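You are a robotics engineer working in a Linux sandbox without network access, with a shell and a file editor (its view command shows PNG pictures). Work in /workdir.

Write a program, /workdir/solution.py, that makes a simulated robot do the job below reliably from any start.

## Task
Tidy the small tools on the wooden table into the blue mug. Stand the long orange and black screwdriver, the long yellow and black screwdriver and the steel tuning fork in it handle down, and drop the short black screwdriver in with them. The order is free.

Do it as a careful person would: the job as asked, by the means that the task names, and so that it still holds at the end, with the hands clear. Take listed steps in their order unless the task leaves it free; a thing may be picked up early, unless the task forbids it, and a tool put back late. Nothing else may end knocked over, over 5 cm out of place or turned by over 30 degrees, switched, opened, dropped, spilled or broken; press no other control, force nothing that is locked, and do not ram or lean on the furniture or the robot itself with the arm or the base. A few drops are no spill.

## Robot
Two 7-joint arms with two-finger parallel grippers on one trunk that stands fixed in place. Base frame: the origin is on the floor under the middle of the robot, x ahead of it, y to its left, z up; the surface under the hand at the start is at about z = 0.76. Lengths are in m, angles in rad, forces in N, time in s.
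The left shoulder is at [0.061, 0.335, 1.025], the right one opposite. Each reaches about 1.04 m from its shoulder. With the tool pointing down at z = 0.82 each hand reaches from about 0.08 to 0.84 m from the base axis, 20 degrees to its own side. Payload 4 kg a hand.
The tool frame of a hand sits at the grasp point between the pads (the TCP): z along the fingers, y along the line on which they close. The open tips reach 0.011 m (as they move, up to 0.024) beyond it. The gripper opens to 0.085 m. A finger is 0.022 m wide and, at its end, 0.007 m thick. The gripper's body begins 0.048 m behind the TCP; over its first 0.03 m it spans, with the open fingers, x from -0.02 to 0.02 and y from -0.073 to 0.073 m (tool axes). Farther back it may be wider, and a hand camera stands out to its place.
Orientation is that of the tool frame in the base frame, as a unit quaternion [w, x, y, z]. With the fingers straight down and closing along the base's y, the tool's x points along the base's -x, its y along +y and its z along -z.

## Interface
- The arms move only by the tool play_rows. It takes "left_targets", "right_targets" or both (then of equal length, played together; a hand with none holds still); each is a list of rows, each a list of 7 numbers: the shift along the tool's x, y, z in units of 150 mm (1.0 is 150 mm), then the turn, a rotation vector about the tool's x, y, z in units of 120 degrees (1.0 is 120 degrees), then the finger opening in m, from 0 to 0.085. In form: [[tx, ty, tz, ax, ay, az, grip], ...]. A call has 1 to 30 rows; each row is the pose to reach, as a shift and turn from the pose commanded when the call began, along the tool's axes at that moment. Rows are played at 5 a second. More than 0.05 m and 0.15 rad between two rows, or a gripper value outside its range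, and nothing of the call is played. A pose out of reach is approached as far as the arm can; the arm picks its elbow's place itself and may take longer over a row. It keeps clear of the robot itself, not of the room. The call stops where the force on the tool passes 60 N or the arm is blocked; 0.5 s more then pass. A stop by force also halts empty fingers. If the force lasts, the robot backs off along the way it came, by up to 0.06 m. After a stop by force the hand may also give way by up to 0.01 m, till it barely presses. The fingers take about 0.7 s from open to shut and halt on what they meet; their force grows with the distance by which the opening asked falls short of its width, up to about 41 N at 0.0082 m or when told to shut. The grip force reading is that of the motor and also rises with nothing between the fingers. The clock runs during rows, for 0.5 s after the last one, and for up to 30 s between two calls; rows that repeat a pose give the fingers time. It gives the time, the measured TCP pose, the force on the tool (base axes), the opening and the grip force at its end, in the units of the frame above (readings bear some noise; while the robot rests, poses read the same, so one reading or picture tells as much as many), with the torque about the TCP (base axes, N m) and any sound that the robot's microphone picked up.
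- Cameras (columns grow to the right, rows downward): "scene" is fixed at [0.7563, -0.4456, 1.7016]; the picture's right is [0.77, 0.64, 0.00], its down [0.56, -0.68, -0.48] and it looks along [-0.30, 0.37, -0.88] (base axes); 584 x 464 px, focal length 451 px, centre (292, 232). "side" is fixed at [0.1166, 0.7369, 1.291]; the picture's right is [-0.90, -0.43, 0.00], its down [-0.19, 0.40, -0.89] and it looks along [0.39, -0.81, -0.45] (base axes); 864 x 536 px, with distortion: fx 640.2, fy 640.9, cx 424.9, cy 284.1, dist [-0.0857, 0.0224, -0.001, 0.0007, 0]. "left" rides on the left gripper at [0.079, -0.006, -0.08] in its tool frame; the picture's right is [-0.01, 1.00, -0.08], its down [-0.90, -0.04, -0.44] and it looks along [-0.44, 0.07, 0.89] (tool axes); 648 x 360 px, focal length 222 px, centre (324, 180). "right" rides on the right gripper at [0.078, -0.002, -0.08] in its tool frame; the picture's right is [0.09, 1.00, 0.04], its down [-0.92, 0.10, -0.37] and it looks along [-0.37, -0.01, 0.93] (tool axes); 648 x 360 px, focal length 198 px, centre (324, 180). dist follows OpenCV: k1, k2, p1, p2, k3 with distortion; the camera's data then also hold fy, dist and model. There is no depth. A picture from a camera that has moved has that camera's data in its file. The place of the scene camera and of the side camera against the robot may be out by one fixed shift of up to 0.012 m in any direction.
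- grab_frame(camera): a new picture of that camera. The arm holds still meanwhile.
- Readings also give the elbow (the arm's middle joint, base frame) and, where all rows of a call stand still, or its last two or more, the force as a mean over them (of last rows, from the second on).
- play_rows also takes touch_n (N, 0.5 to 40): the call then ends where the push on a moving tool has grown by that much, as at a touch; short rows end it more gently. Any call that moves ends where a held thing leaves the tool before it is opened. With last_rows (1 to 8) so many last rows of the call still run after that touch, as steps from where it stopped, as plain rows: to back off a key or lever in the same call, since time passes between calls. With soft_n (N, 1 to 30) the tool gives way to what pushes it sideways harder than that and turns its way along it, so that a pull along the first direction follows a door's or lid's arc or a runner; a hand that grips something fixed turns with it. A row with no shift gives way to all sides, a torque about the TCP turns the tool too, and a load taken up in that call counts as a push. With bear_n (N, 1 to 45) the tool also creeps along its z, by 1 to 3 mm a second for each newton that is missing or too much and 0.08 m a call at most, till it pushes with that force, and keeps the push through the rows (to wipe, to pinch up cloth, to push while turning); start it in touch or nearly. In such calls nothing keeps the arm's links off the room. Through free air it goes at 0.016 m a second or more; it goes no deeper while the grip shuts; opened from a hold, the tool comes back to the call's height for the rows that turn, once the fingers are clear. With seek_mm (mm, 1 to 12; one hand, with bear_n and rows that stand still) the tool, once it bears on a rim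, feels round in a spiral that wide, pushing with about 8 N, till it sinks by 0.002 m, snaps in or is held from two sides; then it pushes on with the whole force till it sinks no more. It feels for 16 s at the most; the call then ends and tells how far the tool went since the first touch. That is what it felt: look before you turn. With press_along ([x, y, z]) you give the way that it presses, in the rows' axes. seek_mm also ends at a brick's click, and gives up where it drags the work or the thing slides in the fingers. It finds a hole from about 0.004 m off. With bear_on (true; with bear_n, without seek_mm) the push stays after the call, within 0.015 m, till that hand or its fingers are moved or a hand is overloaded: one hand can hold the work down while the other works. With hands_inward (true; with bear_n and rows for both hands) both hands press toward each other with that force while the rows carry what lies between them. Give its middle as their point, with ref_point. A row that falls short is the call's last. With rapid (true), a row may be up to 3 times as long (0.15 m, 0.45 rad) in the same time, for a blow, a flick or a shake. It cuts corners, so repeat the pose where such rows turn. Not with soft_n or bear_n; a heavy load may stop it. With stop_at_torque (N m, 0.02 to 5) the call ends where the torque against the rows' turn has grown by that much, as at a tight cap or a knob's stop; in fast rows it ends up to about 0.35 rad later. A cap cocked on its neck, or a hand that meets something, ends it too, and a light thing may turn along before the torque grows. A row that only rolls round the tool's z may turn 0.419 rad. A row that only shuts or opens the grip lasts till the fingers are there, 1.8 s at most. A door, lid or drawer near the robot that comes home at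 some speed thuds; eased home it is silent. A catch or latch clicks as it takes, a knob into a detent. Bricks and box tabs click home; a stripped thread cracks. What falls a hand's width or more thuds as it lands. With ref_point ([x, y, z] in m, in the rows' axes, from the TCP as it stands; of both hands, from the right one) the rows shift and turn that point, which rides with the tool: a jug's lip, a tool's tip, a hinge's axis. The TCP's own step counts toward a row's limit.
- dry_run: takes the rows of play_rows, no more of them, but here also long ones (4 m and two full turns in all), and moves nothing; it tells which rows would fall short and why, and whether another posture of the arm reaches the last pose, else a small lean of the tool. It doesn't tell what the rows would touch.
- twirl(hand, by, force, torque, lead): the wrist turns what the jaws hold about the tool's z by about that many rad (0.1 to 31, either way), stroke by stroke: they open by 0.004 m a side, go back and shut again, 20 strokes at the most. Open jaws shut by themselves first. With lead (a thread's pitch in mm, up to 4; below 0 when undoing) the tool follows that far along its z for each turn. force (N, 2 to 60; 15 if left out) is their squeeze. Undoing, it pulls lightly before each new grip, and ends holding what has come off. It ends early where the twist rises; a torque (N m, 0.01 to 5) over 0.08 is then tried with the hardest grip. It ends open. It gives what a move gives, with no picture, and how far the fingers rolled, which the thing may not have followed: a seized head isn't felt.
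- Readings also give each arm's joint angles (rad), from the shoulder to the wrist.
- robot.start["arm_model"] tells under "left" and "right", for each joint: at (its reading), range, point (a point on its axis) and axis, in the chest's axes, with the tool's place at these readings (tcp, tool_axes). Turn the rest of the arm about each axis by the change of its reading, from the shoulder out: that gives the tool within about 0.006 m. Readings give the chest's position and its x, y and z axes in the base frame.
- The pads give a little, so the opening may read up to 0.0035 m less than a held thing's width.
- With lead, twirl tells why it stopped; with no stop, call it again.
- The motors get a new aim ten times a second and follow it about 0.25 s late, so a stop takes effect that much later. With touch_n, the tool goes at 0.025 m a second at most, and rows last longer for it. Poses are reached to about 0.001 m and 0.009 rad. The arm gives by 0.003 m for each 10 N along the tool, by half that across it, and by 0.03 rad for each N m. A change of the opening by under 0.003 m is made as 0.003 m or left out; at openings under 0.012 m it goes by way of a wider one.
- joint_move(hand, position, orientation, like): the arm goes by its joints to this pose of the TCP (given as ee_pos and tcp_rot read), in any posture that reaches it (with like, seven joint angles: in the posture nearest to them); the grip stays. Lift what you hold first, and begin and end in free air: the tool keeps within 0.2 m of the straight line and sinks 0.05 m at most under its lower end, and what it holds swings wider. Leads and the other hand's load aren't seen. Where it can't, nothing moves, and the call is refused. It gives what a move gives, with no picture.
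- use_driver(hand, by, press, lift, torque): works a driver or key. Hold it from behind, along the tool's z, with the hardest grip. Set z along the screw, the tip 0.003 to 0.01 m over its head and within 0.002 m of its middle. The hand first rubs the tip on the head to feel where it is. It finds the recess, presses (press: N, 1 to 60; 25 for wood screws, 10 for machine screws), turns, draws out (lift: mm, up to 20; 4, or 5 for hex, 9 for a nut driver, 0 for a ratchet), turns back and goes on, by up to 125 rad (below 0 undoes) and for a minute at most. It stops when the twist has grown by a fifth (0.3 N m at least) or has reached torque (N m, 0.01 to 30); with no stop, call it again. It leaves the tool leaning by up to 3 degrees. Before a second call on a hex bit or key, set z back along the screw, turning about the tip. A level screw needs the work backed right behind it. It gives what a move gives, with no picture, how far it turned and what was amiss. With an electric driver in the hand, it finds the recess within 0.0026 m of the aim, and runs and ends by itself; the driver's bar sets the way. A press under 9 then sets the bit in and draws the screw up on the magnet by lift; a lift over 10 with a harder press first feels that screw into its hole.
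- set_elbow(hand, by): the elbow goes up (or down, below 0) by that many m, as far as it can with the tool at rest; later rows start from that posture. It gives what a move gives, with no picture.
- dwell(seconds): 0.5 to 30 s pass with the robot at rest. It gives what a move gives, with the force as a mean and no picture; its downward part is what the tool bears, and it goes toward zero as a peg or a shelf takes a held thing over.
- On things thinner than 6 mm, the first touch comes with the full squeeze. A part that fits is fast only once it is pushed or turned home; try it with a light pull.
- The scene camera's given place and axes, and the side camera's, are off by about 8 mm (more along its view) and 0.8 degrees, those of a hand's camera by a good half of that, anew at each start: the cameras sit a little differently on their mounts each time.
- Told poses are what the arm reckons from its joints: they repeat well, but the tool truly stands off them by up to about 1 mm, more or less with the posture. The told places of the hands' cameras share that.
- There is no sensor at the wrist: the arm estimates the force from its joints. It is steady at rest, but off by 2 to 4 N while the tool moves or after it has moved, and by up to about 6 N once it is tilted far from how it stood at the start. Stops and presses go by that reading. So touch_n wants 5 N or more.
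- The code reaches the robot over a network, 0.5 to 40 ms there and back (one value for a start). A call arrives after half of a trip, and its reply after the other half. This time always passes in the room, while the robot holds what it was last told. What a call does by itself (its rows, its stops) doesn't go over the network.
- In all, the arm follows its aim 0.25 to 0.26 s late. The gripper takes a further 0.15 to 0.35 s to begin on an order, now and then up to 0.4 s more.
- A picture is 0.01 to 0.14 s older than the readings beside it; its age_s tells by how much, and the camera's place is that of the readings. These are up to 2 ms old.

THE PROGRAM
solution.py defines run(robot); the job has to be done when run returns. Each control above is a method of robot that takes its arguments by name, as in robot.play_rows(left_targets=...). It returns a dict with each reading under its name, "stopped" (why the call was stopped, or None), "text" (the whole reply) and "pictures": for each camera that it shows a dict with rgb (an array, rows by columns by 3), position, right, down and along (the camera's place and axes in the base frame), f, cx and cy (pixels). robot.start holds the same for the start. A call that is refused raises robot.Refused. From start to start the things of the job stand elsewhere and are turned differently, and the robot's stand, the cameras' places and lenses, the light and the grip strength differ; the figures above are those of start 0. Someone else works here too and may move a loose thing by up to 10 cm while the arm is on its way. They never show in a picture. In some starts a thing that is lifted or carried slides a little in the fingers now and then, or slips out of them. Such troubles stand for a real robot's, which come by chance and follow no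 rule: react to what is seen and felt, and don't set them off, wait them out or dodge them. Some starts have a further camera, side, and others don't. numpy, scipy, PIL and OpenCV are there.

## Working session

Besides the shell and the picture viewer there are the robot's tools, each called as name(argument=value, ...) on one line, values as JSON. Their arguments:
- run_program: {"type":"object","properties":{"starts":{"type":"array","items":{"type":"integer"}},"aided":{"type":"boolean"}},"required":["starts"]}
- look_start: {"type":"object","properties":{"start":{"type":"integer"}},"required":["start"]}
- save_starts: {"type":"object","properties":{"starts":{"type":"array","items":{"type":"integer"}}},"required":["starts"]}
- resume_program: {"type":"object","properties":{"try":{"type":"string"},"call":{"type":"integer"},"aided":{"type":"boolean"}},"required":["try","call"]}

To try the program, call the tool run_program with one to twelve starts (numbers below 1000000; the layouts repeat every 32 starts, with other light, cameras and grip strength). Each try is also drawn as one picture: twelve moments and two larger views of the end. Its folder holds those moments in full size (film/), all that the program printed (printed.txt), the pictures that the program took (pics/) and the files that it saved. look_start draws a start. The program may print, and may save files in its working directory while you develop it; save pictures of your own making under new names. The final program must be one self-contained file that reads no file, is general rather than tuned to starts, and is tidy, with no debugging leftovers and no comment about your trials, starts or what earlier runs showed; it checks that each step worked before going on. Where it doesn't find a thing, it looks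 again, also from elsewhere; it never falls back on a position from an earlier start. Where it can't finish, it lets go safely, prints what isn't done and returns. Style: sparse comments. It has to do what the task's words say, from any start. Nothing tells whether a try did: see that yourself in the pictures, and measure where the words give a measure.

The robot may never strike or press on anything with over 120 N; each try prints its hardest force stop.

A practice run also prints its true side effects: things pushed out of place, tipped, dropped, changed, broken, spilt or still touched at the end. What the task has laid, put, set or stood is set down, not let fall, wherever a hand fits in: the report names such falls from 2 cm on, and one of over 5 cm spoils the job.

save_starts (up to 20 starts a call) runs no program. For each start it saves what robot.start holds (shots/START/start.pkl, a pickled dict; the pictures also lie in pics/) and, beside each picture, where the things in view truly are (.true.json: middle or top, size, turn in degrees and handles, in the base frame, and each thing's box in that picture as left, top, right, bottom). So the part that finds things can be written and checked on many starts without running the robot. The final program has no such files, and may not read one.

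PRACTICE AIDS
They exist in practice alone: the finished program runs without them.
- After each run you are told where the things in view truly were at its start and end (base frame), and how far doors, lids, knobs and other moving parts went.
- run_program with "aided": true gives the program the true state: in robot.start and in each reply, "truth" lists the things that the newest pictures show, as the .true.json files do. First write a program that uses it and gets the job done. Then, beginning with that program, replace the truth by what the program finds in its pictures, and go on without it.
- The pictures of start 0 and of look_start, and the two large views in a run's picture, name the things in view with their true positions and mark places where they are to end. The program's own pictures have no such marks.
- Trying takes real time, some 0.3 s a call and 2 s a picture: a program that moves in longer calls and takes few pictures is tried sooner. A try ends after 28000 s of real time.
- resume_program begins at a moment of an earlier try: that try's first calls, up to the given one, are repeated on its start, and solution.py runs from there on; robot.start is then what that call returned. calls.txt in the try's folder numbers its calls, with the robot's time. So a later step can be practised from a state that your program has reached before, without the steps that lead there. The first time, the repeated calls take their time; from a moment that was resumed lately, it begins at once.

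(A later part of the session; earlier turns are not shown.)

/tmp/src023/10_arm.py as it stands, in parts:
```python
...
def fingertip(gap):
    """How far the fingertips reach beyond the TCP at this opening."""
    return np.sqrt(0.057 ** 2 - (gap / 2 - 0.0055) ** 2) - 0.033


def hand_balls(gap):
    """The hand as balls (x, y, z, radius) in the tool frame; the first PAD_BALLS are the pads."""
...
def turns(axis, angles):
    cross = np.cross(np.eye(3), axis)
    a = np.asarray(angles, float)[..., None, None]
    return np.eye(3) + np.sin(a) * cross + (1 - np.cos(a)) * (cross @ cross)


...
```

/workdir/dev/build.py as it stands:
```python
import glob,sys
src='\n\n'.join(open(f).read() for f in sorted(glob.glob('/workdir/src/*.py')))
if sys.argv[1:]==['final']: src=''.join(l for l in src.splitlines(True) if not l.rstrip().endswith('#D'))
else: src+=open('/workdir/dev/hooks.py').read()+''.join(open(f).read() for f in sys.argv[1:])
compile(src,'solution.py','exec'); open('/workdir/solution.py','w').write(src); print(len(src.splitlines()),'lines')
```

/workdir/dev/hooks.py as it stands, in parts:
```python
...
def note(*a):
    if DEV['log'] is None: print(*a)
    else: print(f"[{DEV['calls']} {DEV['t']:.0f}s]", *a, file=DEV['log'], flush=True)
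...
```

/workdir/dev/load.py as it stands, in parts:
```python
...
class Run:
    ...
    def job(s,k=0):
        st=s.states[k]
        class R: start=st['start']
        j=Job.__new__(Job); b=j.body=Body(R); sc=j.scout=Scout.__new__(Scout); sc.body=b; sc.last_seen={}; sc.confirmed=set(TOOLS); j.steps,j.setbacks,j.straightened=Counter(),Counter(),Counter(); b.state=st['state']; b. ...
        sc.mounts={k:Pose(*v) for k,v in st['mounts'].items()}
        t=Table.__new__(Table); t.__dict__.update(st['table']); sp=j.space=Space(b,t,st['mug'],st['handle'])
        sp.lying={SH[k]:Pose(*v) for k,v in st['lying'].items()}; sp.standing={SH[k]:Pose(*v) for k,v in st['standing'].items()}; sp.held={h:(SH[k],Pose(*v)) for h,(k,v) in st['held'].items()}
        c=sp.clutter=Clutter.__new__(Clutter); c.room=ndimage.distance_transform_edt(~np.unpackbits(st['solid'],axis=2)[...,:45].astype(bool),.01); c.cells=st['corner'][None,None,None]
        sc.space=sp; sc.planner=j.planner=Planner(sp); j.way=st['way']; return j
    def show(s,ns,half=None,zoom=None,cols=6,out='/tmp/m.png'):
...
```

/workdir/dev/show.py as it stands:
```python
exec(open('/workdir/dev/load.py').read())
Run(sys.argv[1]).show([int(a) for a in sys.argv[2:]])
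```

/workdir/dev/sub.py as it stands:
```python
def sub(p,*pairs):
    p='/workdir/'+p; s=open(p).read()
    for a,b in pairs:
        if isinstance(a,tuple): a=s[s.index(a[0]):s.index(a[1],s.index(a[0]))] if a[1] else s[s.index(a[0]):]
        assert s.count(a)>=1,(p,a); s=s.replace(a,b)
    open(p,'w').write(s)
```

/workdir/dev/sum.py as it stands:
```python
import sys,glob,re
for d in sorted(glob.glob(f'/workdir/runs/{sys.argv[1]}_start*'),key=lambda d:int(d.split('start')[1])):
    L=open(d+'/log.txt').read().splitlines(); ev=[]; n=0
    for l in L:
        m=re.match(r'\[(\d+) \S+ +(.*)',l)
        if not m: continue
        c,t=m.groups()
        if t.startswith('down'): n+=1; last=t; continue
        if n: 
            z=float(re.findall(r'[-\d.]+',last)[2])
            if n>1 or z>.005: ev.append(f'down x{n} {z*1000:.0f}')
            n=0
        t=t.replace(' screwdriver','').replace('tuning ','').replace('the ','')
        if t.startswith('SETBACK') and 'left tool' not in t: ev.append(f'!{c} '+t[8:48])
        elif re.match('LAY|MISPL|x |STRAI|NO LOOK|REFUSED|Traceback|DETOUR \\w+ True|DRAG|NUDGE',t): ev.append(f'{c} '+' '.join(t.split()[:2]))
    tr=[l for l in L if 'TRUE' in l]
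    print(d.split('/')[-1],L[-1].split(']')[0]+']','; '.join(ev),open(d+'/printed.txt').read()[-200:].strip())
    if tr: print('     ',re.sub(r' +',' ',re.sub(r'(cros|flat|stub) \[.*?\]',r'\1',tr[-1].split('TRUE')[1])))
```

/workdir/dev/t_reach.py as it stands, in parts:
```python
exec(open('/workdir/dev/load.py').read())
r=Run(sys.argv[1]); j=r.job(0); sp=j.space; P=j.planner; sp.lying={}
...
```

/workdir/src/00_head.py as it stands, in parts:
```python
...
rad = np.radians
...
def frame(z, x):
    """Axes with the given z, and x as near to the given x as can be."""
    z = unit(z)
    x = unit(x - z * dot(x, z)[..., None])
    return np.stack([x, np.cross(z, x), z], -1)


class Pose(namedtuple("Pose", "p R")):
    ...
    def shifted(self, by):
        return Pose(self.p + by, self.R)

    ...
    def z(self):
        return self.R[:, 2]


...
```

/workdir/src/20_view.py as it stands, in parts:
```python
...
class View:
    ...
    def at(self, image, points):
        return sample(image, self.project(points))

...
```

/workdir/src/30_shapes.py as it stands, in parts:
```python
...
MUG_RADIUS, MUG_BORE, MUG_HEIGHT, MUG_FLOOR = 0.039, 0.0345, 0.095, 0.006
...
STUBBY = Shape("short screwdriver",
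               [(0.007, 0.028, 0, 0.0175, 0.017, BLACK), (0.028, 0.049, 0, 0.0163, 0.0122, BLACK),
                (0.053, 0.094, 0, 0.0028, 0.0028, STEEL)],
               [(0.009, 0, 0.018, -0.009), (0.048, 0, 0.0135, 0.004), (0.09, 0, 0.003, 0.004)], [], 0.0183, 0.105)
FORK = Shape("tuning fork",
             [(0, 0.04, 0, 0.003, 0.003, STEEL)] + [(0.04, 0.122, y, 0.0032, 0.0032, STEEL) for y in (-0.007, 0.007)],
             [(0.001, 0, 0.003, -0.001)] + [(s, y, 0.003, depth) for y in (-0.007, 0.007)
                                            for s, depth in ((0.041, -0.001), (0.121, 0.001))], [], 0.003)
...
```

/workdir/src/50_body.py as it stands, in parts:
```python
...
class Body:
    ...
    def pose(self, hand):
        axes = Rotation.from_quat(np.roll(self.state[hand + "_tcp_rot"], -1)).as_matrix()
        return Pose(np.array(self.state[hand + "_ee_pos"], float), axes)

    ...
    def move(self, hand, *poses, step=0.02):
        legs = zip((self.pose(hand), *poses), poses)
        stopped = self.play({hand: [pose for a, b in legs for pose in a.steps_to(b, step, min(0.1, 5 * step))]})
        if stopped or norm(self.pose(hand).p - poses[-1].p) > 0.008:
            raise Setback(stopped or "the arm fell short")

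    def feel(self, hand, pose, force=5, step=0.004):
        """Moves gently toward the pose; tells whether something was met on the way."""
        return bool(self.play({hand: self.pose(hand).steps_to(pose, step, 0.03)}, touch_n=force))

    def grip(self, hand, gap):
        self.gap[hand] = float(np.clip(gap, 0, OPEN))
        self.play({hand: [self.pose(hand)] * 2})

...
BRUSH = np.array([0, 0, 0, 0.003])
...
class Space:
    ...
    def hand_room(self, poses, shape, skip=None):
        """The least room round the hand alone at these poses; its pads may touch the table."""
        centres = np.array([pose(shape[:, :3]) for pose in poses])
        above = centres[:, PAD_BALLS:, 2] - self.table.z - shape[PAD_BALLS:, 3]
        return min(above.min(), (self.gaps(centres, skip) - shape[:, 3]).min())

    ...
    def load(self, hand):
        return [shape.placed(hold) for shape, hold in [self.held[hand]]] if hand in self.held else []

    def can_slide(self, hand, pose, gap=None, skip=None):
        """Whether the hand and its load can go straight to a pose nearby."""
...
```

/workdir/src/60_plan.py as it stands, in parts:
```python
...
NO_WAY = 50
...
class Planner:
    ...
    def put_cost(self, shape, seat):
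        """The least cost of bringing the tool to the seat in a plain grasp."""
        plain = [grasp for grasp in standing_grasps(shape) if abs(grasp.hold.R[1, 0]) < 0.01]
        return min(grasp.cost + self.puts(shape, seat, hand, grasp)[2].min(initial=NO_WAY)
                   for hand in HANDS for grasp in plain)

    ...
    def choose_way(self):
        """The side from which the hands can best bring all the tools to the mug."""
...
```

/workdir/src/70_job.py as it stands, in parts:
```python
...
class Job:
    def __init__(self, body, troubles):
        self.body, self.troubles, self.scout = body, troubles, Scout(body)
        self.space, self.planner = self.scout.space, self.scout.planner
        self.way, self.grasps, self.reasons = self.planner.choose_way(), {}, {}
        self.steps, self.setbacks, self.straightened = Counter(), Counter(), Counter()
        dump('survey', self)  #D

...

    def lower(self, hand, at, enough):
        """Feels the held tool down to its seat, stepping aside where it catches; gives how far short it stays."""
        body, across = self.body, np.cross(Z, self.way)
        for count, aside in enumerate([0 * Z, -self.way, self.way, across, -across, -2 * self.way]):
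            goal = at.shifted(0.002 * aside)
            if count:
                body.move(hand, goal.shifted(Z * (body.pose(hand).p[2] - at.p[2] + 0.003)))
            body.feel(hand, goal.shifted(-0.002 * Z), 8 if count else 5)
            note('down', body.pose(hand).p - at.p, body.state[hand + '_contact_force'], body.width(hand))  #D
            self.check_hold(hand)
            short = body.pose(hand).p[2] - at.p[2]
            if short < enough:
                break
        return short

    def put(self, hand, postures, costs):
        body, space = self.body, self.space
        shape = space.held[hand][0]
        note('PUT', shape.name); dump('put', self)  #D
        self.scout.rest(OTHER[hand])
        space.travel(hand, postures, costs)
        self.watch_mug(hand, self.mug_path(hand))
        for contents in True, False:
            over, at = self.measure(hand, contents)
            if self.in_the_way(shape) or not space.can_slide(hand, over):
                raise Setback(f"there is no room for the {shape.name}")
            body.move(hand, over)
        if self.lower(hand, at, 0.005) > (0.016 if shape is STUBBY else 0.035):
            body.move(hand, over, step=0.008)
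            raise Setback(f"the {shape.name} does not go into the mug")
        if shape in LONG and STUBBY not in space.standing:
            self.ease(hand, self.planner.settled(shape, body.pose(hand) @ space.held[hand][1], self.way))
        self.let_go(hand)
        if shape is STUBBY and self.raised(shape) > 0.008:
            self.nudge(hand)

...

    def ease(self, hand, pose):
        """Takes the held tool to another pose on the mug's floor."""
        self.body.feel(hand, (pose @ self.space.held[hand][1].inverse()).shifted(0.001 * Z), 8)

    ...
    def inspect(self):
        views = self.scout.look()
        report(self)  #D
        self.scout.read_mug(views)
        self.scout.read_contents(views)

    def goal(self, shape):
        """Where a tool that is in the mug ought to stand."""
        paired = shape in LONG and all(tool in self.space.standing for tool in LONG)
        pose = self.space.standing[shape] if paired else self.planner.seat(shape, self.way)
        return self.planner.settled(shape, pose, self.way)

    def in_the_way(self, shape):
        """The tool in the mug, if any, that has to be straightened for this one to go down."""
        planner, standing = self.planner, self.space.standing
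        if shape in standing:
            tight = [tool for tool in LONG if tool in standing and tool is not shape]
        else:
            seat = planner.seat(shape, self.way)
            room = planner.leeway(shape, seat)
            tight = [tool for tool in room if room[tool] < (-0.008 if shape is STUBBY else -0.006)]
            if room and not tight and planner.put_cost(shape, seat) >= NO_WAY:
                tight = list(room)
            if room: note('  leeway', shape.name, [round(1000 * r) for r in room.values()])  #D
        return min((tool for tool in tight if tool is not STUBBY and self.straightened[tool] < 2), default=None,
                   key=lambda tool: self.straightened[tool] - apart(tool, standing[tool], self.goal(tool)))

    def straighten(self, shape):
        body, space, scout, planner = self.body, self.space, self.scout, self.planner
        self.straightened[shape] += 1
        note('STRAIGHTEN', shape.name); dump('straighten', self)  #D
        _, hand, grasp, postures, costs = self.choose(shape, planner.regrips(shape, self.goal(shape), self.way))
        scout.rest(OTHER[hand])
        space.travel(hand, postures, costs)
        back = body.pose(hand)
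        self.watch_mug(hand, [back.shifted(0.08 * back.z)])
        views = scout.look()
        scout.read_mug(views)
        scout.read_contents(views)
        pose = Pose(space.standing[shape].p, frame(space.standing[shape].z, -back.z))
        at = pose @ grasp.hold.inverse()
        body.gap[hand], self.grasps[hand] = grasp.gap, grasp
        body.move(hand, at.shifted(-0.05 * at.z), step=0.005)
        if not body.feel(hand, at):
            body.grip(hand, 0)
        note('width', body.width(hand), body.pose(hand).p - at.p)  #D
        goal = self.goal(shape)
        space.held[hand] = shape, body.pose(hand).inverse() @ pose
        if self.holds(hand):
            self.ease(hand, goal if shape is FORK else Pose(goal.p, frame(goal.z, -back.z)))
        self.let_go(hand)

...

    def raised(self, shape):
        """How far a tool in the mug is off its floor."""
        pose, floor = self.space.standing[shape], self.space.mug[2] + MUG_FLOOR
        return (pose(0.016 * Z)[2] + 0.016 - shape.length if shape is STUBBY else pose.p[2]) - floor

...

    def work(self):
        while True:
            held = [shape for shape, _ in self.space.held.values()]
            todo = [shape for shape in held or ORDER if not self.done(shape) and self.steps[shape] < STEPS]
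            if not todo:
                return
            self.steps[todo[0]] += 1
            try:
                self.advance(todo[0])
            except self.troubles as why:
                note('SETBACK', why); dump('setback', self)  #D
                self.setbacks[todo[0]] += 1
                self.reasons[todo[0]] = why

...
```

```bash
cd /workdir && cat > /tmp/e.py <<'EOF'
exec(open('/workdir/dev/sub.py').read())
sub('src/70_job.py',(('    def lower(self, hand, at, enough):','            goal = at.shifted'),'''    def lower(self, hand, at, enough):
        """Feels the held tool down to its seat, stepping aside where it catches; gives how far short it stays."""
        body, across = self.body, np.cross(Z, self.way)
        for count, aside in enumerate([0 * Z, 0 * Z, -self.way, self.way, across, -across, -2 * self.way]):
'''),
("""            if count:
                body.move(hand, goal.shifted(Z * (body.pose(hand).p[2] - at.p[2] + 0.003)))""","""            if aside.any():
                body.move(hand, goal.shifted(Z * (body.pose(hand).p[2] - at.p[2] + 0.005)))"""),
("if short < enough:","if short < (enough if count else 0.005):"),
("""        if self.lower(hand, at, 0.005) > (0.016 if shape is STUBBY else 0.035):
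""","""        if self.lower(hand, at, 0.008 if space.standing else 0.02) > (0.016 if shape is STUBBY else 0.02):
            self.stuck = shape
"""),
("""            if room and not tight and planner.put_cost(shape, seat) >= NO_WAY:""","""            tight += [FORK] * (FORK in room and standing[FORK].z[2] < np.cos(rad(21)))
            if room and not tight and (shape is self.stuck or planner.put_cost(shape, seat) >= NO_WAY):"""),
("""        self.straightened[shape] += 1
""","""        self.straightened[shape] += 1
        self.stuck = None
"""),
("self.way, self.grasps, self.reasons = self.planner.choose_way(), {}, {}","self.way, self.grasps, self.reasons, self.stuck = self.planner.choose_way(), {}, {}, None"))
sub('src/70_job.py',("tight += [FORK] * (FORK in room and standing[FORK].z[2] < np.cos(rad(21)))","if FORK in room and standing[FORK].z[2] < np.cos(rad(21)):\n                tight.append(FORK)"))
sub('dev/load.py',("j.way=st['way'];","j.way=st['way']; j.stuck=None;"))
EOF
python3 /tmp/e.py; cat > dev/x_slump.py <<'EOF'

_let_go = Job.let_go
def let_go(self, hand):
    shape, hold = self.space.held[hand]
    if shape is FORK and not self.straightened[shape]:
        k = int(self.space.mug[0] * 1e5) % 3; out = turns(Z, rad((0, 25, -25)[k])) @ self.way
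        self.ease(hand, Pose(self.space.mug + Z * 0.009 - 0.008 * out, frame(Z + 0.2 * out, -self.way)))
    _let_go(self, hand)
Job.let_go = let_go
EOF
python3 dev/build.py dev/x_slump.py; python3 dev/mugfilm.py 033_start322 0.84,-0.023,0.875 20 999 140
```

```text
1912 lines
50
```

View /tmp/m.png

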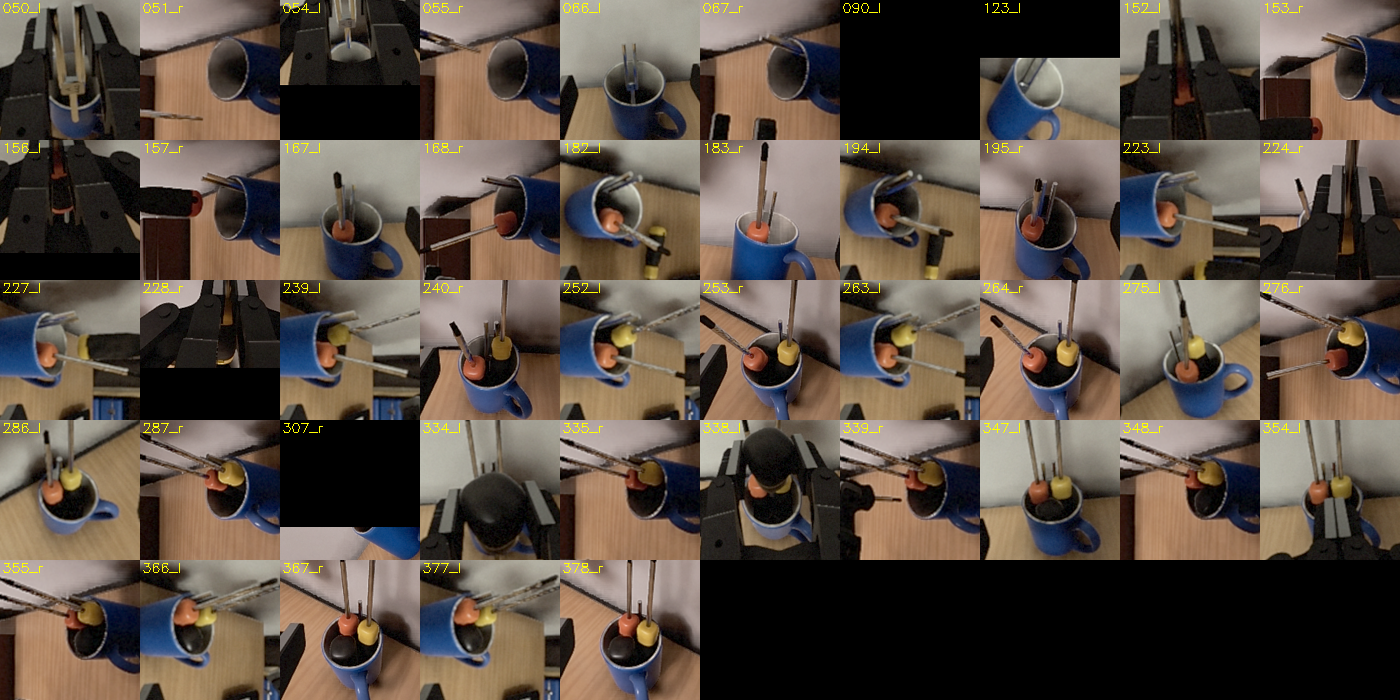

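```bash
cd /workdir && cat > /tmp/e.py <<'EOF'
exec(open('/workdir/dev/sub.py').read())
sub('src/70_job.py',(('''        self.let_go(hand)
        if shape is STUBBY and self.raised''','    def ease('),'''        released = body.pose(hand) @ space.held[hand][1]
        self.let_go(hand)
        if shape is STUBBY and self.raised(shape, space.standing[shape]) > 0.008:
            self.nudge(hand, released)

    def nudge(self, hand, released):
        """Presses the short screwdriver lightly down with the shut fingers, and feels how deep it sits."""
        body, space, home = self.body, self.space, self.body.pose(hand)
        at = home.shifted(released(0.016 * Z) + 0.016 * Z - home(np.array([-0.011, 0, fingertip(0) - 0.001])))
        above, down = at.shifted(0.005 * Z), at.shifted(Z * (0.002 - self.raised(STUBBY, released)))
        note('NUDGE', self.raised(STUBBY, space.standing[STUBBY]), space.hand_room([down], hand_balls(0) - BRUSH, STUBBY))  #D
        if not all(space.can_slide(hand, pose, 0, STUBBY) for pose in (above, down.shifted(0.003 * Z))):
            return
        body.grip(hand, 0)
        try:
            body.move(hand, above, step=0.008)
            body.feel(hand, down, 9, 0.0015)
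            note('pressed', body.pose(hand).p - down.p, body.state[hand + '_contact_force'])  #D
            space.standing[STUBBY] = felt = released.shifted(Z * (body.pose(hand).p - at.p))
        finally:
            body.move(hand, above, home, step=0.008)
        self.inspect()
        space.standing[STUBBY] = felt

'''),
(('    def raised(self, shape):','    def work(self):'),'''    def raised(self, shape, pose):
        """How far a tool at the pose is off the mug's floor."""
        foot = pose(0.016 * Z)[2] + 0.016 - shape.length if shape is STUBBY else pose.p[2]
        return foot - self.space.mug[2] - MUG_FLOOR

    def done(self, shape):
        pose = self.space.standing.get(shape)
        return pose is not None and self.raised(shape, pose) < (0.021 if shape is STUBBY else 0.039)

'''))
EOF
python3 /tmp/e.py; python3 dev/build.py dev/x_slump.py
```

```text
1914 lines
```

run_program(starts=[323,38,59,53], aided=true)

```text
start 323: the program ran to its end; ended at 890 s after 490 calls; force stops 0; side effects: none; picture: runs/036_start323/film.png
truly, at the start (base frame, m): cross screwdriver middle [0.366, 0.061, 0.773], turned -17.0 degrees; mug middle [0.568, 0.096, 0.805], turned -10.0 degrees; flat screwdriver middle [0.743, -0.168, 0.773], turned -43.0 degrees; tuning fork middle [0.28, 0.18, 0.76], turned 126.0 degrees; stubby screwdriver middle [0.362, -0.102, 0.774], turned 106.0 degrees; kitchen scale middle [0.446, -0.323, 0.766], turned -90.0 degrees; kitchen scale tare button middle [0.36, -0.378, 0.777], slid to -0.0 (shut 0.0, open 0.002)
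truly, at the end (base frame, m): cross screwdriver middle [0.533, 0.113, 0.865], turned 99.0 degrees; mug middle [0.57, 0.104, 0.805], turned 16.0 degrees; flat screwdriver middle [0.577, 0.109, 0.871], turned 36.0 degrees; tuning fork middle [0.557, 0.125, 0.823], turned 159.0 degrees; stubby screwdriver middle [0.551, 0.081, 0.828], turned -76.0 degrees; kitchen scale tare button middle [0.36, -0.378, 0.777], slid to -0.0 (shut 0.0, open 0.002); trumpet middle [0.403, 0.605, 0.816], turned -71.0 degrees; kitchen scale middle [0.446, -0.323, 0.766], turned -90.0 degrees
truly, parts that move: kitchen scale tare button slides from 0 (shut) to 2 (open) mm: -0 at the start, -0 to -0 on the way, -0 at the end; trumpet third valve slides from 0 (shut) to 15 (open) mm: -0 at the start, -0 to -0 on the way, -0 at the end; trumpet second valve slides from 0 (shut) to 15 (open) mm: -0 at the start, -0 to -0 on the way, -0 at the end; trumpet case lid turns from 0 (shut) to 92 (open) degrees: -0 at the start, -0 to -0 on the way, -0 at the end; trumpet first valve slides from 0 (shut) to 15 (open) mm: -0 at the start, -0 to -0 on the way, -0 at the end

start 38: the program ran to its end; ended at 324 s after 195 calls; force stops 0; side effects: none; picture: runs/036_start38/film.png
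truly, at the start (base frame, m): cross screwdriver middle [0.308, 0.162, 0.781], turned -45.0 degrees; mug middle [0.573, 0.189, 0.813], turned 90.0 degrees; flat screwdriver middle [0.67, -0.16, 0.781], turned -163.0 degrees; tuning fork middle [0.362, -0.026, 0.768], turned -127.0 degrees; stubby screwdriver middle [0.487, -0.138, 0.782], turned 103.0 degrees; trumpet middle [0.382, 0.54, 0.823], turned -66.0 degrees; kitchen scale middle [0.424, -0.331, 0.774], turned -66.0 degrees
truly, at the end (base frame, m): cross screwdriver middle [0.559, 0.19, 0.873], turned 67.0 degrees; mug middle [0.569, 0.189, 0.813], turned 89.0 degrees; flat screwdriver middle [0.592, 0.175, 0.879], turned 54.0 degrees; tuning fork middle [0.578, 0.193, 0.833], turned 166.0 degrees; stubby screwdriver middle [0.559, 0.149, 0.829], turned -109.0 degrees; trumpet middle [0.382, 0.54, 0.823], turned -66.0 degrees; kitchen scale tare button middle [0.368, -0.416, 0.784], slid to -0.0 (shut 0.0, open 0.002); kitchen scale middle [0.424, -0.331, 0.774], turned -66.0 degrees; trumpet third valve middle [0.435, 0.558, 0.789], slid to -0.0 (shut 0.0, open 0.015); trumpet second valve middle [0.424, 0.581, 0.788], slid to -0.0 (shut 0.0, open 0.015); trumpet first valve middle [0.414, 0.604, 0.788], slid to -0.0 (shut 0.0, open 0.015)
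truly, parts that move: kitchen scale tare button slides from 0 (shut) to 2 (open) mm: -0 at the start, -0 to -0 on the way, -0 at the end; trumpet third valve slides from 0 (shut) to 15 (open) mm: -0 at the start, -0 to -0 on the way, -0 at the end; trumpet second valve slides from 0 (shut) to 15 (open) mm: -0 at the start, -0 to -0 on the way, -0 at the end; trumpet first valve slides from 0 (shut) to 15 (open) mm: -0 at the start, -0 to -0 on the way, -0 at the end; trumpet case lid turns from 0 (shut) to 92 (open) degrees: -0 at the start, -0 to -0 on the way, -0 at the end

start 59: the program ran to its end; ended at 442 s after 267 calls; force stops 0; side effects: none; picture: runs/036_start59/film.png
truly, at the start (base frame, m): cross screwdriver middle [0.408, 0.026, 0.769], turned 86.0 degrees; mug middle [0.569, -0.045, 0.801], turned -158.0 degrees; flat screwdriver middle [0.707, -0.023, 0.769], turned 96.0 degrees; tuning fork middle [0.459, -0.045, 0.757], turned -94.0 degrees; stubby screwdriver middle [0.292, -0.062, 0.77], turned 14.0 degrees; kitchen scale middle [0.412, -0.243, 0.763], turned -93.0 degrees; kitchen scale tare button middle [0.323, -0.294, 0.773], slid to -0.0 (shut 0.0, open 0.002); trumpet middle [0.469, 0.549, 0.812], turned -115.0 degrees
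truly, at the end (base frame, m): cross screwdriver middle [0.568, -0.003, 0.862], turned 33.0 degrees; mug middle [0.548, -0.026, 0.801], turned -174.0 degrees; flat screwdriver middle [0.579, -0.04, 0.868], turned -81.0 degrees; tuning fork middle [0.582, -0.007, 0.818], turned -27.0 degrees; stubby screwdriver middle [0.546, -0.039, 0.815], turned -122.0 degrees; trumpet middle [0.469, 0.549, 0.812], turned -115.0 degrees; kitchen scale tare button middle [0.323, -0.294, 0.773], slid to -0.0 (shut 0.0, open 0.002); kitchen scale middle [0.412, -0.243, 0.763], turned -93.0 degrees
truly, parts that move: kitchen scale tare button slides from 0 (shut) to 2 (open) mm: -0 at the start, -0 to -0 on the way, -0 at the end; trumpet third valve slides from 0 (shut) to 15 (open) mm: -0 at the start, -0 to -0 on the way, -0 at the end; trumpet second valve slides from 0 (shut) to 15 (open) mm: -0 at the start, -0 to -0 on the way, -0 at the end; trumpet first valve slides from 0 (shut) to 15 (open) mm: -0 at the start, -0 to -0 on the way, -0 at the end; trumpet case lid turns from 0 (shut) to 92 (open) degrees: -0 at the start, -0 to -0 on the way, -0 at the end

start 53: the program ran to its end; ended at 1307 s after 752 calls; force stops 0; side effects: mug blue was pushed out of place; picture: runs/036_start53/film.png
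truly, at the start (base frame, m): cross screwdriver middle [0.57, 0.282, 0.775], turned -173.0 degrees; mug middle [0.791, 0.164, 0.808], turned 117.0 degrees; flat screwdriver middle [0.826, -0.084, 0.776], turned 18.0 degrees; tuning fork middle [0.441, 0.006, 0.763], turned 75.0 degrees; stubby screwdriver middle [0.352, -0.24, 0.777], turned 172.0 degrees; trumpet middle [0.483, 0.579, 0.818], turned -74.0 degrees; trumpet third valve middle [0.537, 0.59, 0.784], slid to -0.0 (shut 0.0, open 0.015)
truly, at the end (base frame, m): cross screwdriver middle [0.733, 0.168, 0.869], turned 113.0 degrees; mug middle [0.734, 0.162, 0.808], turned 122.0 degrees; flat screwdriver middle [0.582, 0.058, 0.768], turned 149.0 degrees; tuning fork middle [0.755, 0.147, 0.822], turned 78.0 degrees; stubby screwdriver middle [0.729, 0.13, 0.815], turned -178.0 degrees; trumpet middle [0.483, 0.579, 0.818], turned -74.0 degrees; kitchen scale tare button middle [0.516, -0.339, 0.779], slid to -0.0 (shut 0.0, open 0.002)
truly, parts that move: trumpet third valve slides from 0 (shut) to 15 (open) mm: -0 at the start, -0 to -0 on the way, -0 at the end; kitchen scale tare button slides from 0 (shut) to 2 (open) mm: -0 at the start, -0 to -0 on the way, -0 at the end; trumpet second valve slides from 0 (shut) to 15 (open) mm: -0 at the start, -0 to -0 on the way, -0 at the end; trumpet case lid turns from 0 (shut) to 92 (open) degrees: -0 at the start, -0 to -0 on the way, -0 at the end; trumpet first valve slides from 0 (shut) to 15 (open) mm: -0 at the start, -0 to -0 on the way, -0 at the end
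Not done: the yellow screwdriver is not down in the mug (the yellow screwdriver had to be laid down again).
```

```bash
cd /workdir && python3 dev/sum.py 036; for d in runs/036_*; do echo $d; grep -E 'TRUE|standing tun|STRAI' $d/log.txt | grep -v 'cros' | sed 's/  */ /g' | head -9 | cut -c1-130; done
```

```text
036_start38 [195 324s] down x2 3; down x4 -1; down x5 0; down x2 -3; 181 NUDGE 0.008993085029666231 
       mug [-4. 0. 0.] 0 | cros [ 16 14 108] 78 | flat [ 10 -22 114] 83 | tuni [23 -3 68] 92 | stub [-24 4 64] 73
036_start53 [752 1307s] !34 fork slipped out of fingers; !50 fork slipped out of fingers; !118 there is no room for orange; 121 LAY orange; !129 orange had to be laid down again; 129 STRAIGHTEN fork; 148 STRAIGHTEN fork; 152 NO LOOKOUT; down x7 24; !207 orange does not go into mug; 210 LAY orange; !218 orange had to be laid down again; !242 mug is not where it was; down x7 21; !271 orange does not go into mug; !285 mug is not where it was; 288 LAY orange; !296 orange had to be laid down again; down x2 -2; !351 yellow slipped out of fingers; !366 yellow slipped out of fingers; 383 LAY yellow; !391 yellow had to be laid down again; down x7 40; !436 yellow does not go into mug; !451 mug is not where it was; down x7 39; !480 yellow does not go into mug; !495 mug is not where it was; down x7 38; !524 yellow does not go into mug; !536 there is no room for yellow; 539 LAY yellow; !549 yellow had to be laid down again; 549 STRAIGHTEN orange; down x7 39; !615 yellow does not go into mug; !627 there is no room for yellow; 630 LAY yellow; !638 yellow had to be laid down again; 638 STRAIGHTEN orange; 677 LAY yellow; !683 yellow had to be laid down again; !696 short slipped out of fingers; 736 NUDGE 0.010659187717679269 Not done: the yellow screwdriver is not down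 in the mug (the yellow screwdriver had to be laid down again).
       mug [-56. -1. 0.] 0 | cros [ -5 23 109] 93 | tuni [11 -3 62] 117 | stub [-18 -13 55] 67
036_start59 [267 442s] 55 STRAIGHTEN fork; 76 STRAIGHTEN fork; !97 mug is not where it was; 117 NO LOOKOUT; down x2 -1; 135 STRAIGHTEN orange; 173 REFUSED joint_move; 178 NO LOOKOUT; 196 STRAIGHTEN orange; 235 NO LOOKOUT; down x2 -1; 252 NUDGE 0.012015851989931275 
       mug [-20. 14. 0.] 0 | cros [ 13 17 108] 78 | flat [ 4 -20 114] 91 | tuni [23 7 64] 72 | stub [-24 -3 61] 75
036_start323 [490 890s] !84 there is no room for orange; 87 LAY orange; !94 orange had to be laid down again; 94 STRAIGHTEN fork; !140 there is no room for orange; 142 LAY orange; !149 orange had to be laid down again; 149 STRAIGHTEN fork; !176 mug is not where it was; 232 LAY yellow; !234 yellow slipped out of fingers; 252 LAY yellow; !258 yellow had to be laid down again; !272 yellow slipped out of fingers; !290 yellow slipped out of fingers; 316 LAY yellow; !322 yellow had to be laid down again; down x7 42; !371 yellow does not go into mug; down x4 1; !418 short slipped out of fingers; 457 NUDGE 0.02783062061255904; 464 STRAIGHTEN orange 
       mug [2. 0. 0.] 0 | cros [ 8 23 108] 87 | flat [ 16 -21 114] 95 | tuni [26 3 66] 80 | stub [-18 -3 71] 92
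runs/036_start323
[51 111s] TRUE mug [0. 0. 0.] 0 | tuni [ 2 -2 68] 79
[58 117s] TRUE mug [0. 0. 0.] 0 | tuni [ 4 -3 59] 55
[58 117s] #9 standing tuning q 0.67 seen 0.86 d [-5 -2 -1] [-3 2 13] ERR [3.2 3.2 9.3] AT [[-1, 2, 24], [11, -8, 96]]
[84 181s] #15 standing tuning q 0.68 seen 0.36 d [ 9 36 3] [ 17 -16 17] ERR [18.5 6.4 4.1] AT [[1, -29, 21], [22, -11, 90]]
[94 222s] STRAIGHTEN tuning fork
[105 247s] #17 standing tuning q 0.67 seen 1.16 d [-25 -21 11] [ 28 16 156] ERR [3.9 6.8 7.9] AT [[8, -2, 22], [11, -7, 95]]
[108 257s] TRUE mug [0. 0. 0.] 0 | tuni [ 4 -3 59] 55
[115 264s] TRUE mug [0. 0. 0.] 0 | tuni [ 4 -3 59] 55
[115 264s] #19 standing tuning q 0.61 seen 0.88 d [-14 4 1] [-3 10 5] ERR [11.7 11.3 7. ] AT [[20, -2, 22], [14, -16, 94]]
runs/036_start38
[50 104s] TRUE mug [0. 0. 0.] 0 | tuni [ 2 -1 67] 78
[57 112s] TRUE mug [0. 0. 0.] 0 | tuni [ 3 2 59] 55
[57 112s] #9 standing tuning q 0.65 seen 0.92 d [-7 -2 -3] [ 0 2 -7] ERR [1.8 4.1 7.7] AT [[2, 2, 22], [14, 1, 95]]
[82 152s] #15 standing tuning q 0.73 seen 0.40 d [-12 -9 1] [-5 -2 13] ERR [ 3.1 19.6 6.3] AT [[15, 9, 21], [30, 2, 93]]
[101 176s] #20 standing tuning q 0.62 seen 0.34 d [ 8 1 -1] [ 2 -2 -15] ERR [-4.7 18.9 4.7] AT [[10, 5, 21], [27, 1, 93]]
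[123 207s] #27 standing tuning q 0.50 seen 0.12 d [-2 -6 0] [0 2 7] ERR [-10.1 21.3 5.1] AT [[12, 11, 22], [27, 7, 94]]
[144 234s] #33 standing tuning q 0.66 seen 0.53 d [-11 1 2] [ -6 8 -74] ERR [-3.7 -2.9 -1.5] AT [[17, 2, 21], [22, 0, 95]]
[167 275s] #41 standing tuning q 0.67 seen 0.32 d [-2 -8 3] [-3 1 -9] ERR [-2.9 1.2 1.4] AT [[24, 1, 24], [24, 0, 98]]
[181 291s] #48 standing tuning q 0.58 seen 0.48 d [ 1 -1 0] [ 0 0 -10] ERR [-3.6 2.5 1. ] AT [[25, 3, 23], [26, 2, 97]]
runs/036_start53
[85 153s] TRUE mug [0. 0. 0.] 0 | tuni [ 3 -2 68] 80
[92 159s] TRUE mug [ 0. -1. 0.] 0 | tuni [ 5 0 59] 55
[92 159s] #17 standing tuning q 0.55 seen 1.10 d [-17 -4 1] [ -5 3 -27] ERR [10.5 -0.7 7.7] AT [[10, 4, 21], [18, -7, 94]]
[118 206s] #23 standing tuning q 0.72 seen 0.31 d [ 6 -18 -2] [-13 -10 3] ERR [15.9 3.7 2.4] AT [[14, 19, 20], [26, -12, 86]]
[129 240s] STRAIGHTEN tuning fork
[138 264s] #25 standing tuning q 0.64 seen 1.31 d [-9 -2 3] [ -5 9 -52] ERR [15.2 4.6 5.1] AT [[22, 17, 21], [22, -10, 90]]
[141 271s] TRUE mug [ 0. -1. 0.] 0 | tuni [ 5 0 59] 55
[148 278s] TRUE mug [ 0. -1. 0.] 0 | tuni [ 5 0 59] 55
[148 278s] #27 standing tuning q 0.53 seen 1.11 d [1 2 0] [0 0 1] ERR [15. 2.7 4.8] AT [[21, 16, 21], [21, -11, 90]]
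runs/036_start59
[48 99s] TRUE mug [0. 0. 0.] 0 | tuni [ 4 -1 67] 80
[55 106s] TRUE mug [0. 0. 0.] 0 | tuni [ 4 0 58] 55
[55 106s] #9 standing tuning q 0.73 seen 0.92 d [15 -9 -4] [-30 6 149] ERR [ 3.4 0.5 -1.4] AT [[-16, 10, 19], [21, -8, 81]]
[55 106s] STRAIGHTEN tuning fork
[67 129s] #11 standing tuning q 0.75 seen 1.38 d [-1 7 0] [ 2 -2 10] ERR [0.5 5.1 0.8] AT [[-15, 17, 21], [19, -2, 83]]
[69 134s] TRUE mug [ 1. -1. 0.] 0 | tuni [ 5 0 58] 55
[76 140s] TRUE mug [ 1. -1. 0.] 0 | tuni [ 5 1 58] 55
[76 140s] #13 standing tuning q 0.73 seen 1.09 d [ 2 3 -1] [ 2 -1 -3] ERR [-1.3 4.4 0.4] AT [[-14, 15, 20], [21, -1, 83]]
[76 140s] STRAIGHTEN tuning fork
```

```bash
cd /workdir
for d in runs/036_start{59,53,323}; do grep -A7 'STRAIGHTEN tun' $d/log.txt | grep -E 'width' | cut -c1-90; done; grep -E '^\[(4[23][0-9]) ' runs/036_start53/log.txt | grep down | cut -c1-90; grep -E 'down|TRUE' runs/036_start38/log.txt | sed -n 5,17p | sed 's/  */ /g' | cut -c1-140; python3 dev/show.py 036_start38 9 15; sed -n 96,200p src/30_shapes.py
```

```text
[69 134s] width 0.0348 [-0.0039 -0.0045  0.0082]
[87 164s] width 0.0124 [ 0.0003 -0.0003  0.0024]
[141 271s] width 0.0 [0.0002 0.     0.    ]
[158 300s] width 0.0 [-0.0001  0.0003  0.0003]
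[108 257s] width 0.0 [-0.001   0.0002 -0.0007]
[166 379s] width 0.0059 [-0.0007 -0.002   0.0014]
[424 704s] down [-0.0003  0.0001  0.0884] [1.1, 3.3, -1.2] 0.0061
[425 708s] down [ 0.0014 -0.0005  0.047 ] [1.1, 3.1, -1.2] 0.0061
[427 710s] down [-0.0025  0.0012  0.047 ] [0.3, 4.0, -0.4] 0.0061
[429 712s] down [ 0.0017 -0.0006  0.046 ] [-0.5, 3.6, -2.1] 0.0061
[431 715s] down [0.0001 0.0014 0.0398] [-1.8, 2.3, -0.3] 0.0061
[433 717s] down [ 0.     -0.0015  0.0401] [-0.8, 4.9, -0.3] 0.0061
[435 720s] down [-0.0041 -0.0013  0.0405] [-0.2, 2.7, 0.8] 0.0061
[88 160s] down [ 0.0004 -0.0012 0.0613] [2.6, 0.0, 2.8] 0.0059
[89 163s] down [-0.0001 0.001 0.0328] [5.7, -0.9, 3.8] 0.0059
[91 165s] down [-0.0005 -0.0021 0.0321] [5.0, -1.2, 5.8] 0.0059
[93 168s] down [ 0.0015 0.002 -0.0012] [2.4, -0.3, 5.3] 0.0059
[94 169s] TRUE mug [-3. -2. 0.] 0 | cros [ 0 16 53] [ 4 19 110] 84 | tuni [ 3 -7 61] 90
[101 176s] TRUE mug [-3. -2. 0.] 0 | cros [ 5 12 53] [ 19 8 108] 76 | tuni [ 3 -8 61] 89
[129 214s] down [ 0.0005 -0.0011 0.0734] [4.9, -3.2, 4.4] 0.0059
[130 216s] down [-0. -0.0006 0.0726] [4.6, -4.3, 3.1] 0.0059
[132 218s] down [ 0.0009 -0.0025 0.0695] [4.8, -2.5, 3.7] 0.0059
[134 220s] down [-0.0005 0.0025 0.0576] [3.4, -2.0, 0.8] 0.0059
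[136 225s] down [-0.0017 0.0011 0.0002] [2.9, -0.2, 8.3] 0.0059
[137 227s] TRUE mug [-3. 1. -1.] 1 | cros [ 4 16 55] [ 17 14 110] 76 | flat [ 0 -16 56] [ 7 -19 116] 84 | tuni [24 -1 69] 90
[144 234s] TRUE mug [-4. 0. 0.] 0 | cros [ 4 16 53] [ 16 14 108] 78 | flat [ 0 -18 55] [ 9 -22 114] 83 | tuni [23 -3 68] 92


def likeness(shape, views, pose, shifts, spins, fine, hidden):
    """How well the pictures show the shape at each small move from the pose, and how much of it they see."""
    total, seen = np.zeros(len(shifts)), 0.0
    for view in views:
        points, normals, spots = shape.outline(pose.inverse()(view.pose.p))
        local, n = np.vstack([points, spots]), len(points)
        weight = view.at(view.clear, pose(local)) / len(local)
        weight *= min(1.0, view.f[0] / norm(view.pose.p - shape.middle(pose)) / 1000) ** 2
        if hidden:
            weight *= ~hidden(view.pose.p, pose(local))
        if not weight.any():
            continue
        angle = 2 * bearing(view.project(pose(points + 1e-3 * normals)) - view.project(pose(points)))
        uv = view.project(pose(local @ spins.transpose(0, 2, 1) + shifts[:, None]))
        total += 2 * dot(sample(view.edges[fine], uv[:, :n]), heading(angle)[:, :2]) @ weight[:n]
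        total += sample(view.kinds, uv[:, n:])[:, np.arange(len(spots)), shape.kinds] @ weight[n:]
        seen += weight.sum()
    return total / (seen + 1e-6), seen


def fit(shape, views, guess, spread, pivot=None, hidden=None, penalty=None, crowd=150):
    """The pose near the guess that the pictures show; spread: three shifts and three turns in its own axes."""
    pivot = Z * (shape.length / 2 if pivot is None else pivot)

    def moves(x):
        spins = rot(x[:, 3:] * spread[3:])
        return x[:, :3] * spread[:3] + pivot - spins @ pivot, spins

    best, root = np.zeros((1, 6)), np.eye(6)
    for turn in range(13):
        x = np.vstack([best, best.mean(0) + RNG.normal(size=(crowd * (3 if turn < 2 else 1), 6)) @ root.T])
        shifts, spins = moves(x)
        pose = guess @ Pose(shifts[0], spins[0])
        quality, seen = likeness(shape, views, pose, (shifts - shifts[0]) @ spins[0], spins[0].T @ spins,
                                 turn > 3, hidden)
        if penalty:
            quality -= penalty(guess(shifts), guess.R @ spins)
        order = np.argsort(0.003 * dot(x, x) - quality)[:crowd // 7]
        best = x[order]
        root = np.linalg.cholesky(0.25 * root @ root.T + 0.9 * np.cov(best.T))
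    return Fit(guess @ Pose(shifts[order[0]], spins[order[0]]), quality[order[0]], seen)


def evidence(found):
    return (found.quality - 0.35) * np.sqrt(found.seen)


def best_of(fits):
    return max(filter(None, fits), key=evidence, default=None)


def fit_lying(shape, views, guess, hidden):
    spread = [0.0004, 0.005, 0.005, 0.012 / shape.length, 0.003, 0]
    first = fit(shape, views, guess, spread, None, hidden)
    # A tool's shadow looks much like the tool, so try to both sides as well.
    tip = first.pose(Z * shape.length)
    sides = [first.pose.turned(Z * sign * 0.02 / shape.length, tip) for sign in (1, -1)]
    return best_of([first] + [fit(shape, views, side, spread, None, hidden) for side in sides if first.quality < 0.7])


def fit_propped(shape, views, flat, hidden):
    """The better of a flat fit and those in which one end of the tool rests on something."""
    def sunk(p, R):
        heights = p[:, 2:] + R[:, 2] @ shape.balls[:, :3].T
        return 20 * np.maximum(0, shape.placed(flat.pose)[:, 2] - heights).max(1)

    spread = [0.003, 0.006, 0.005, 0.015 / shape.length, 0.012 / shape.length, 0]
    guesses = (flat.pose.turned(sign * 0.02 / shape.length * flat.pose.R[:, 1], flat.pose(Z * end))
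               for sign, end in ((1, 0), (-1, shape.length)))
    propped = best_of(fit(shape, views, guess, spread, None, hidden, sunk, 300) for guess in guesses)
    return propped if propped.quality > flat.quality + 0.12 else flat


def fit_mug(views, place, hidden=None):
    return fit(MUG, views, STILL.shifted(place), [0.004, 0.004, 0.0004, 0, 0, 0], None, hidden)


def consensus(views, points, mug=None):
    """The mean rating of the points over the pictures that see them, and the weight of those."""
    ratings, seen = [], []
    for part in batches(points):
        total, weights = 0, 1e-3
        for view in views:
            offset, uv = view.pose.p - part, view.project(part)
            weight = np.minimum(1, (view.f[0] / 1000) ** 2 * abs(offset[:, 2]) / norm(offset, axis=1) ** 3)
            if mug is not None:
                weight *= ~behind_mug(view.pose.p, part, mug)
            total += weight[:, None] * sample(view.kinds, uv)
            weights += weight * sample(view.clear, uv)
        ratings.append(np.float32(total / weights[:, None]))
        seen.append(weights)
    return np.vstack(ratings).reshape(*points.shape[:-1], -1), np.hstack(seen).reshape(points.shape[:-1])


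def peaks(scores, places, count, apart):
    """The indices of the best few scores at distinct places."""
    scores = scores.copy()
    while count and scores.size and scores.max() > 0:
        best, count = scores.argmax(), count - 1
        yield best
        scores[(norm(places - places[best], axis=1) < apart) | (scores < 0.35 * scores[best])] = 0
```

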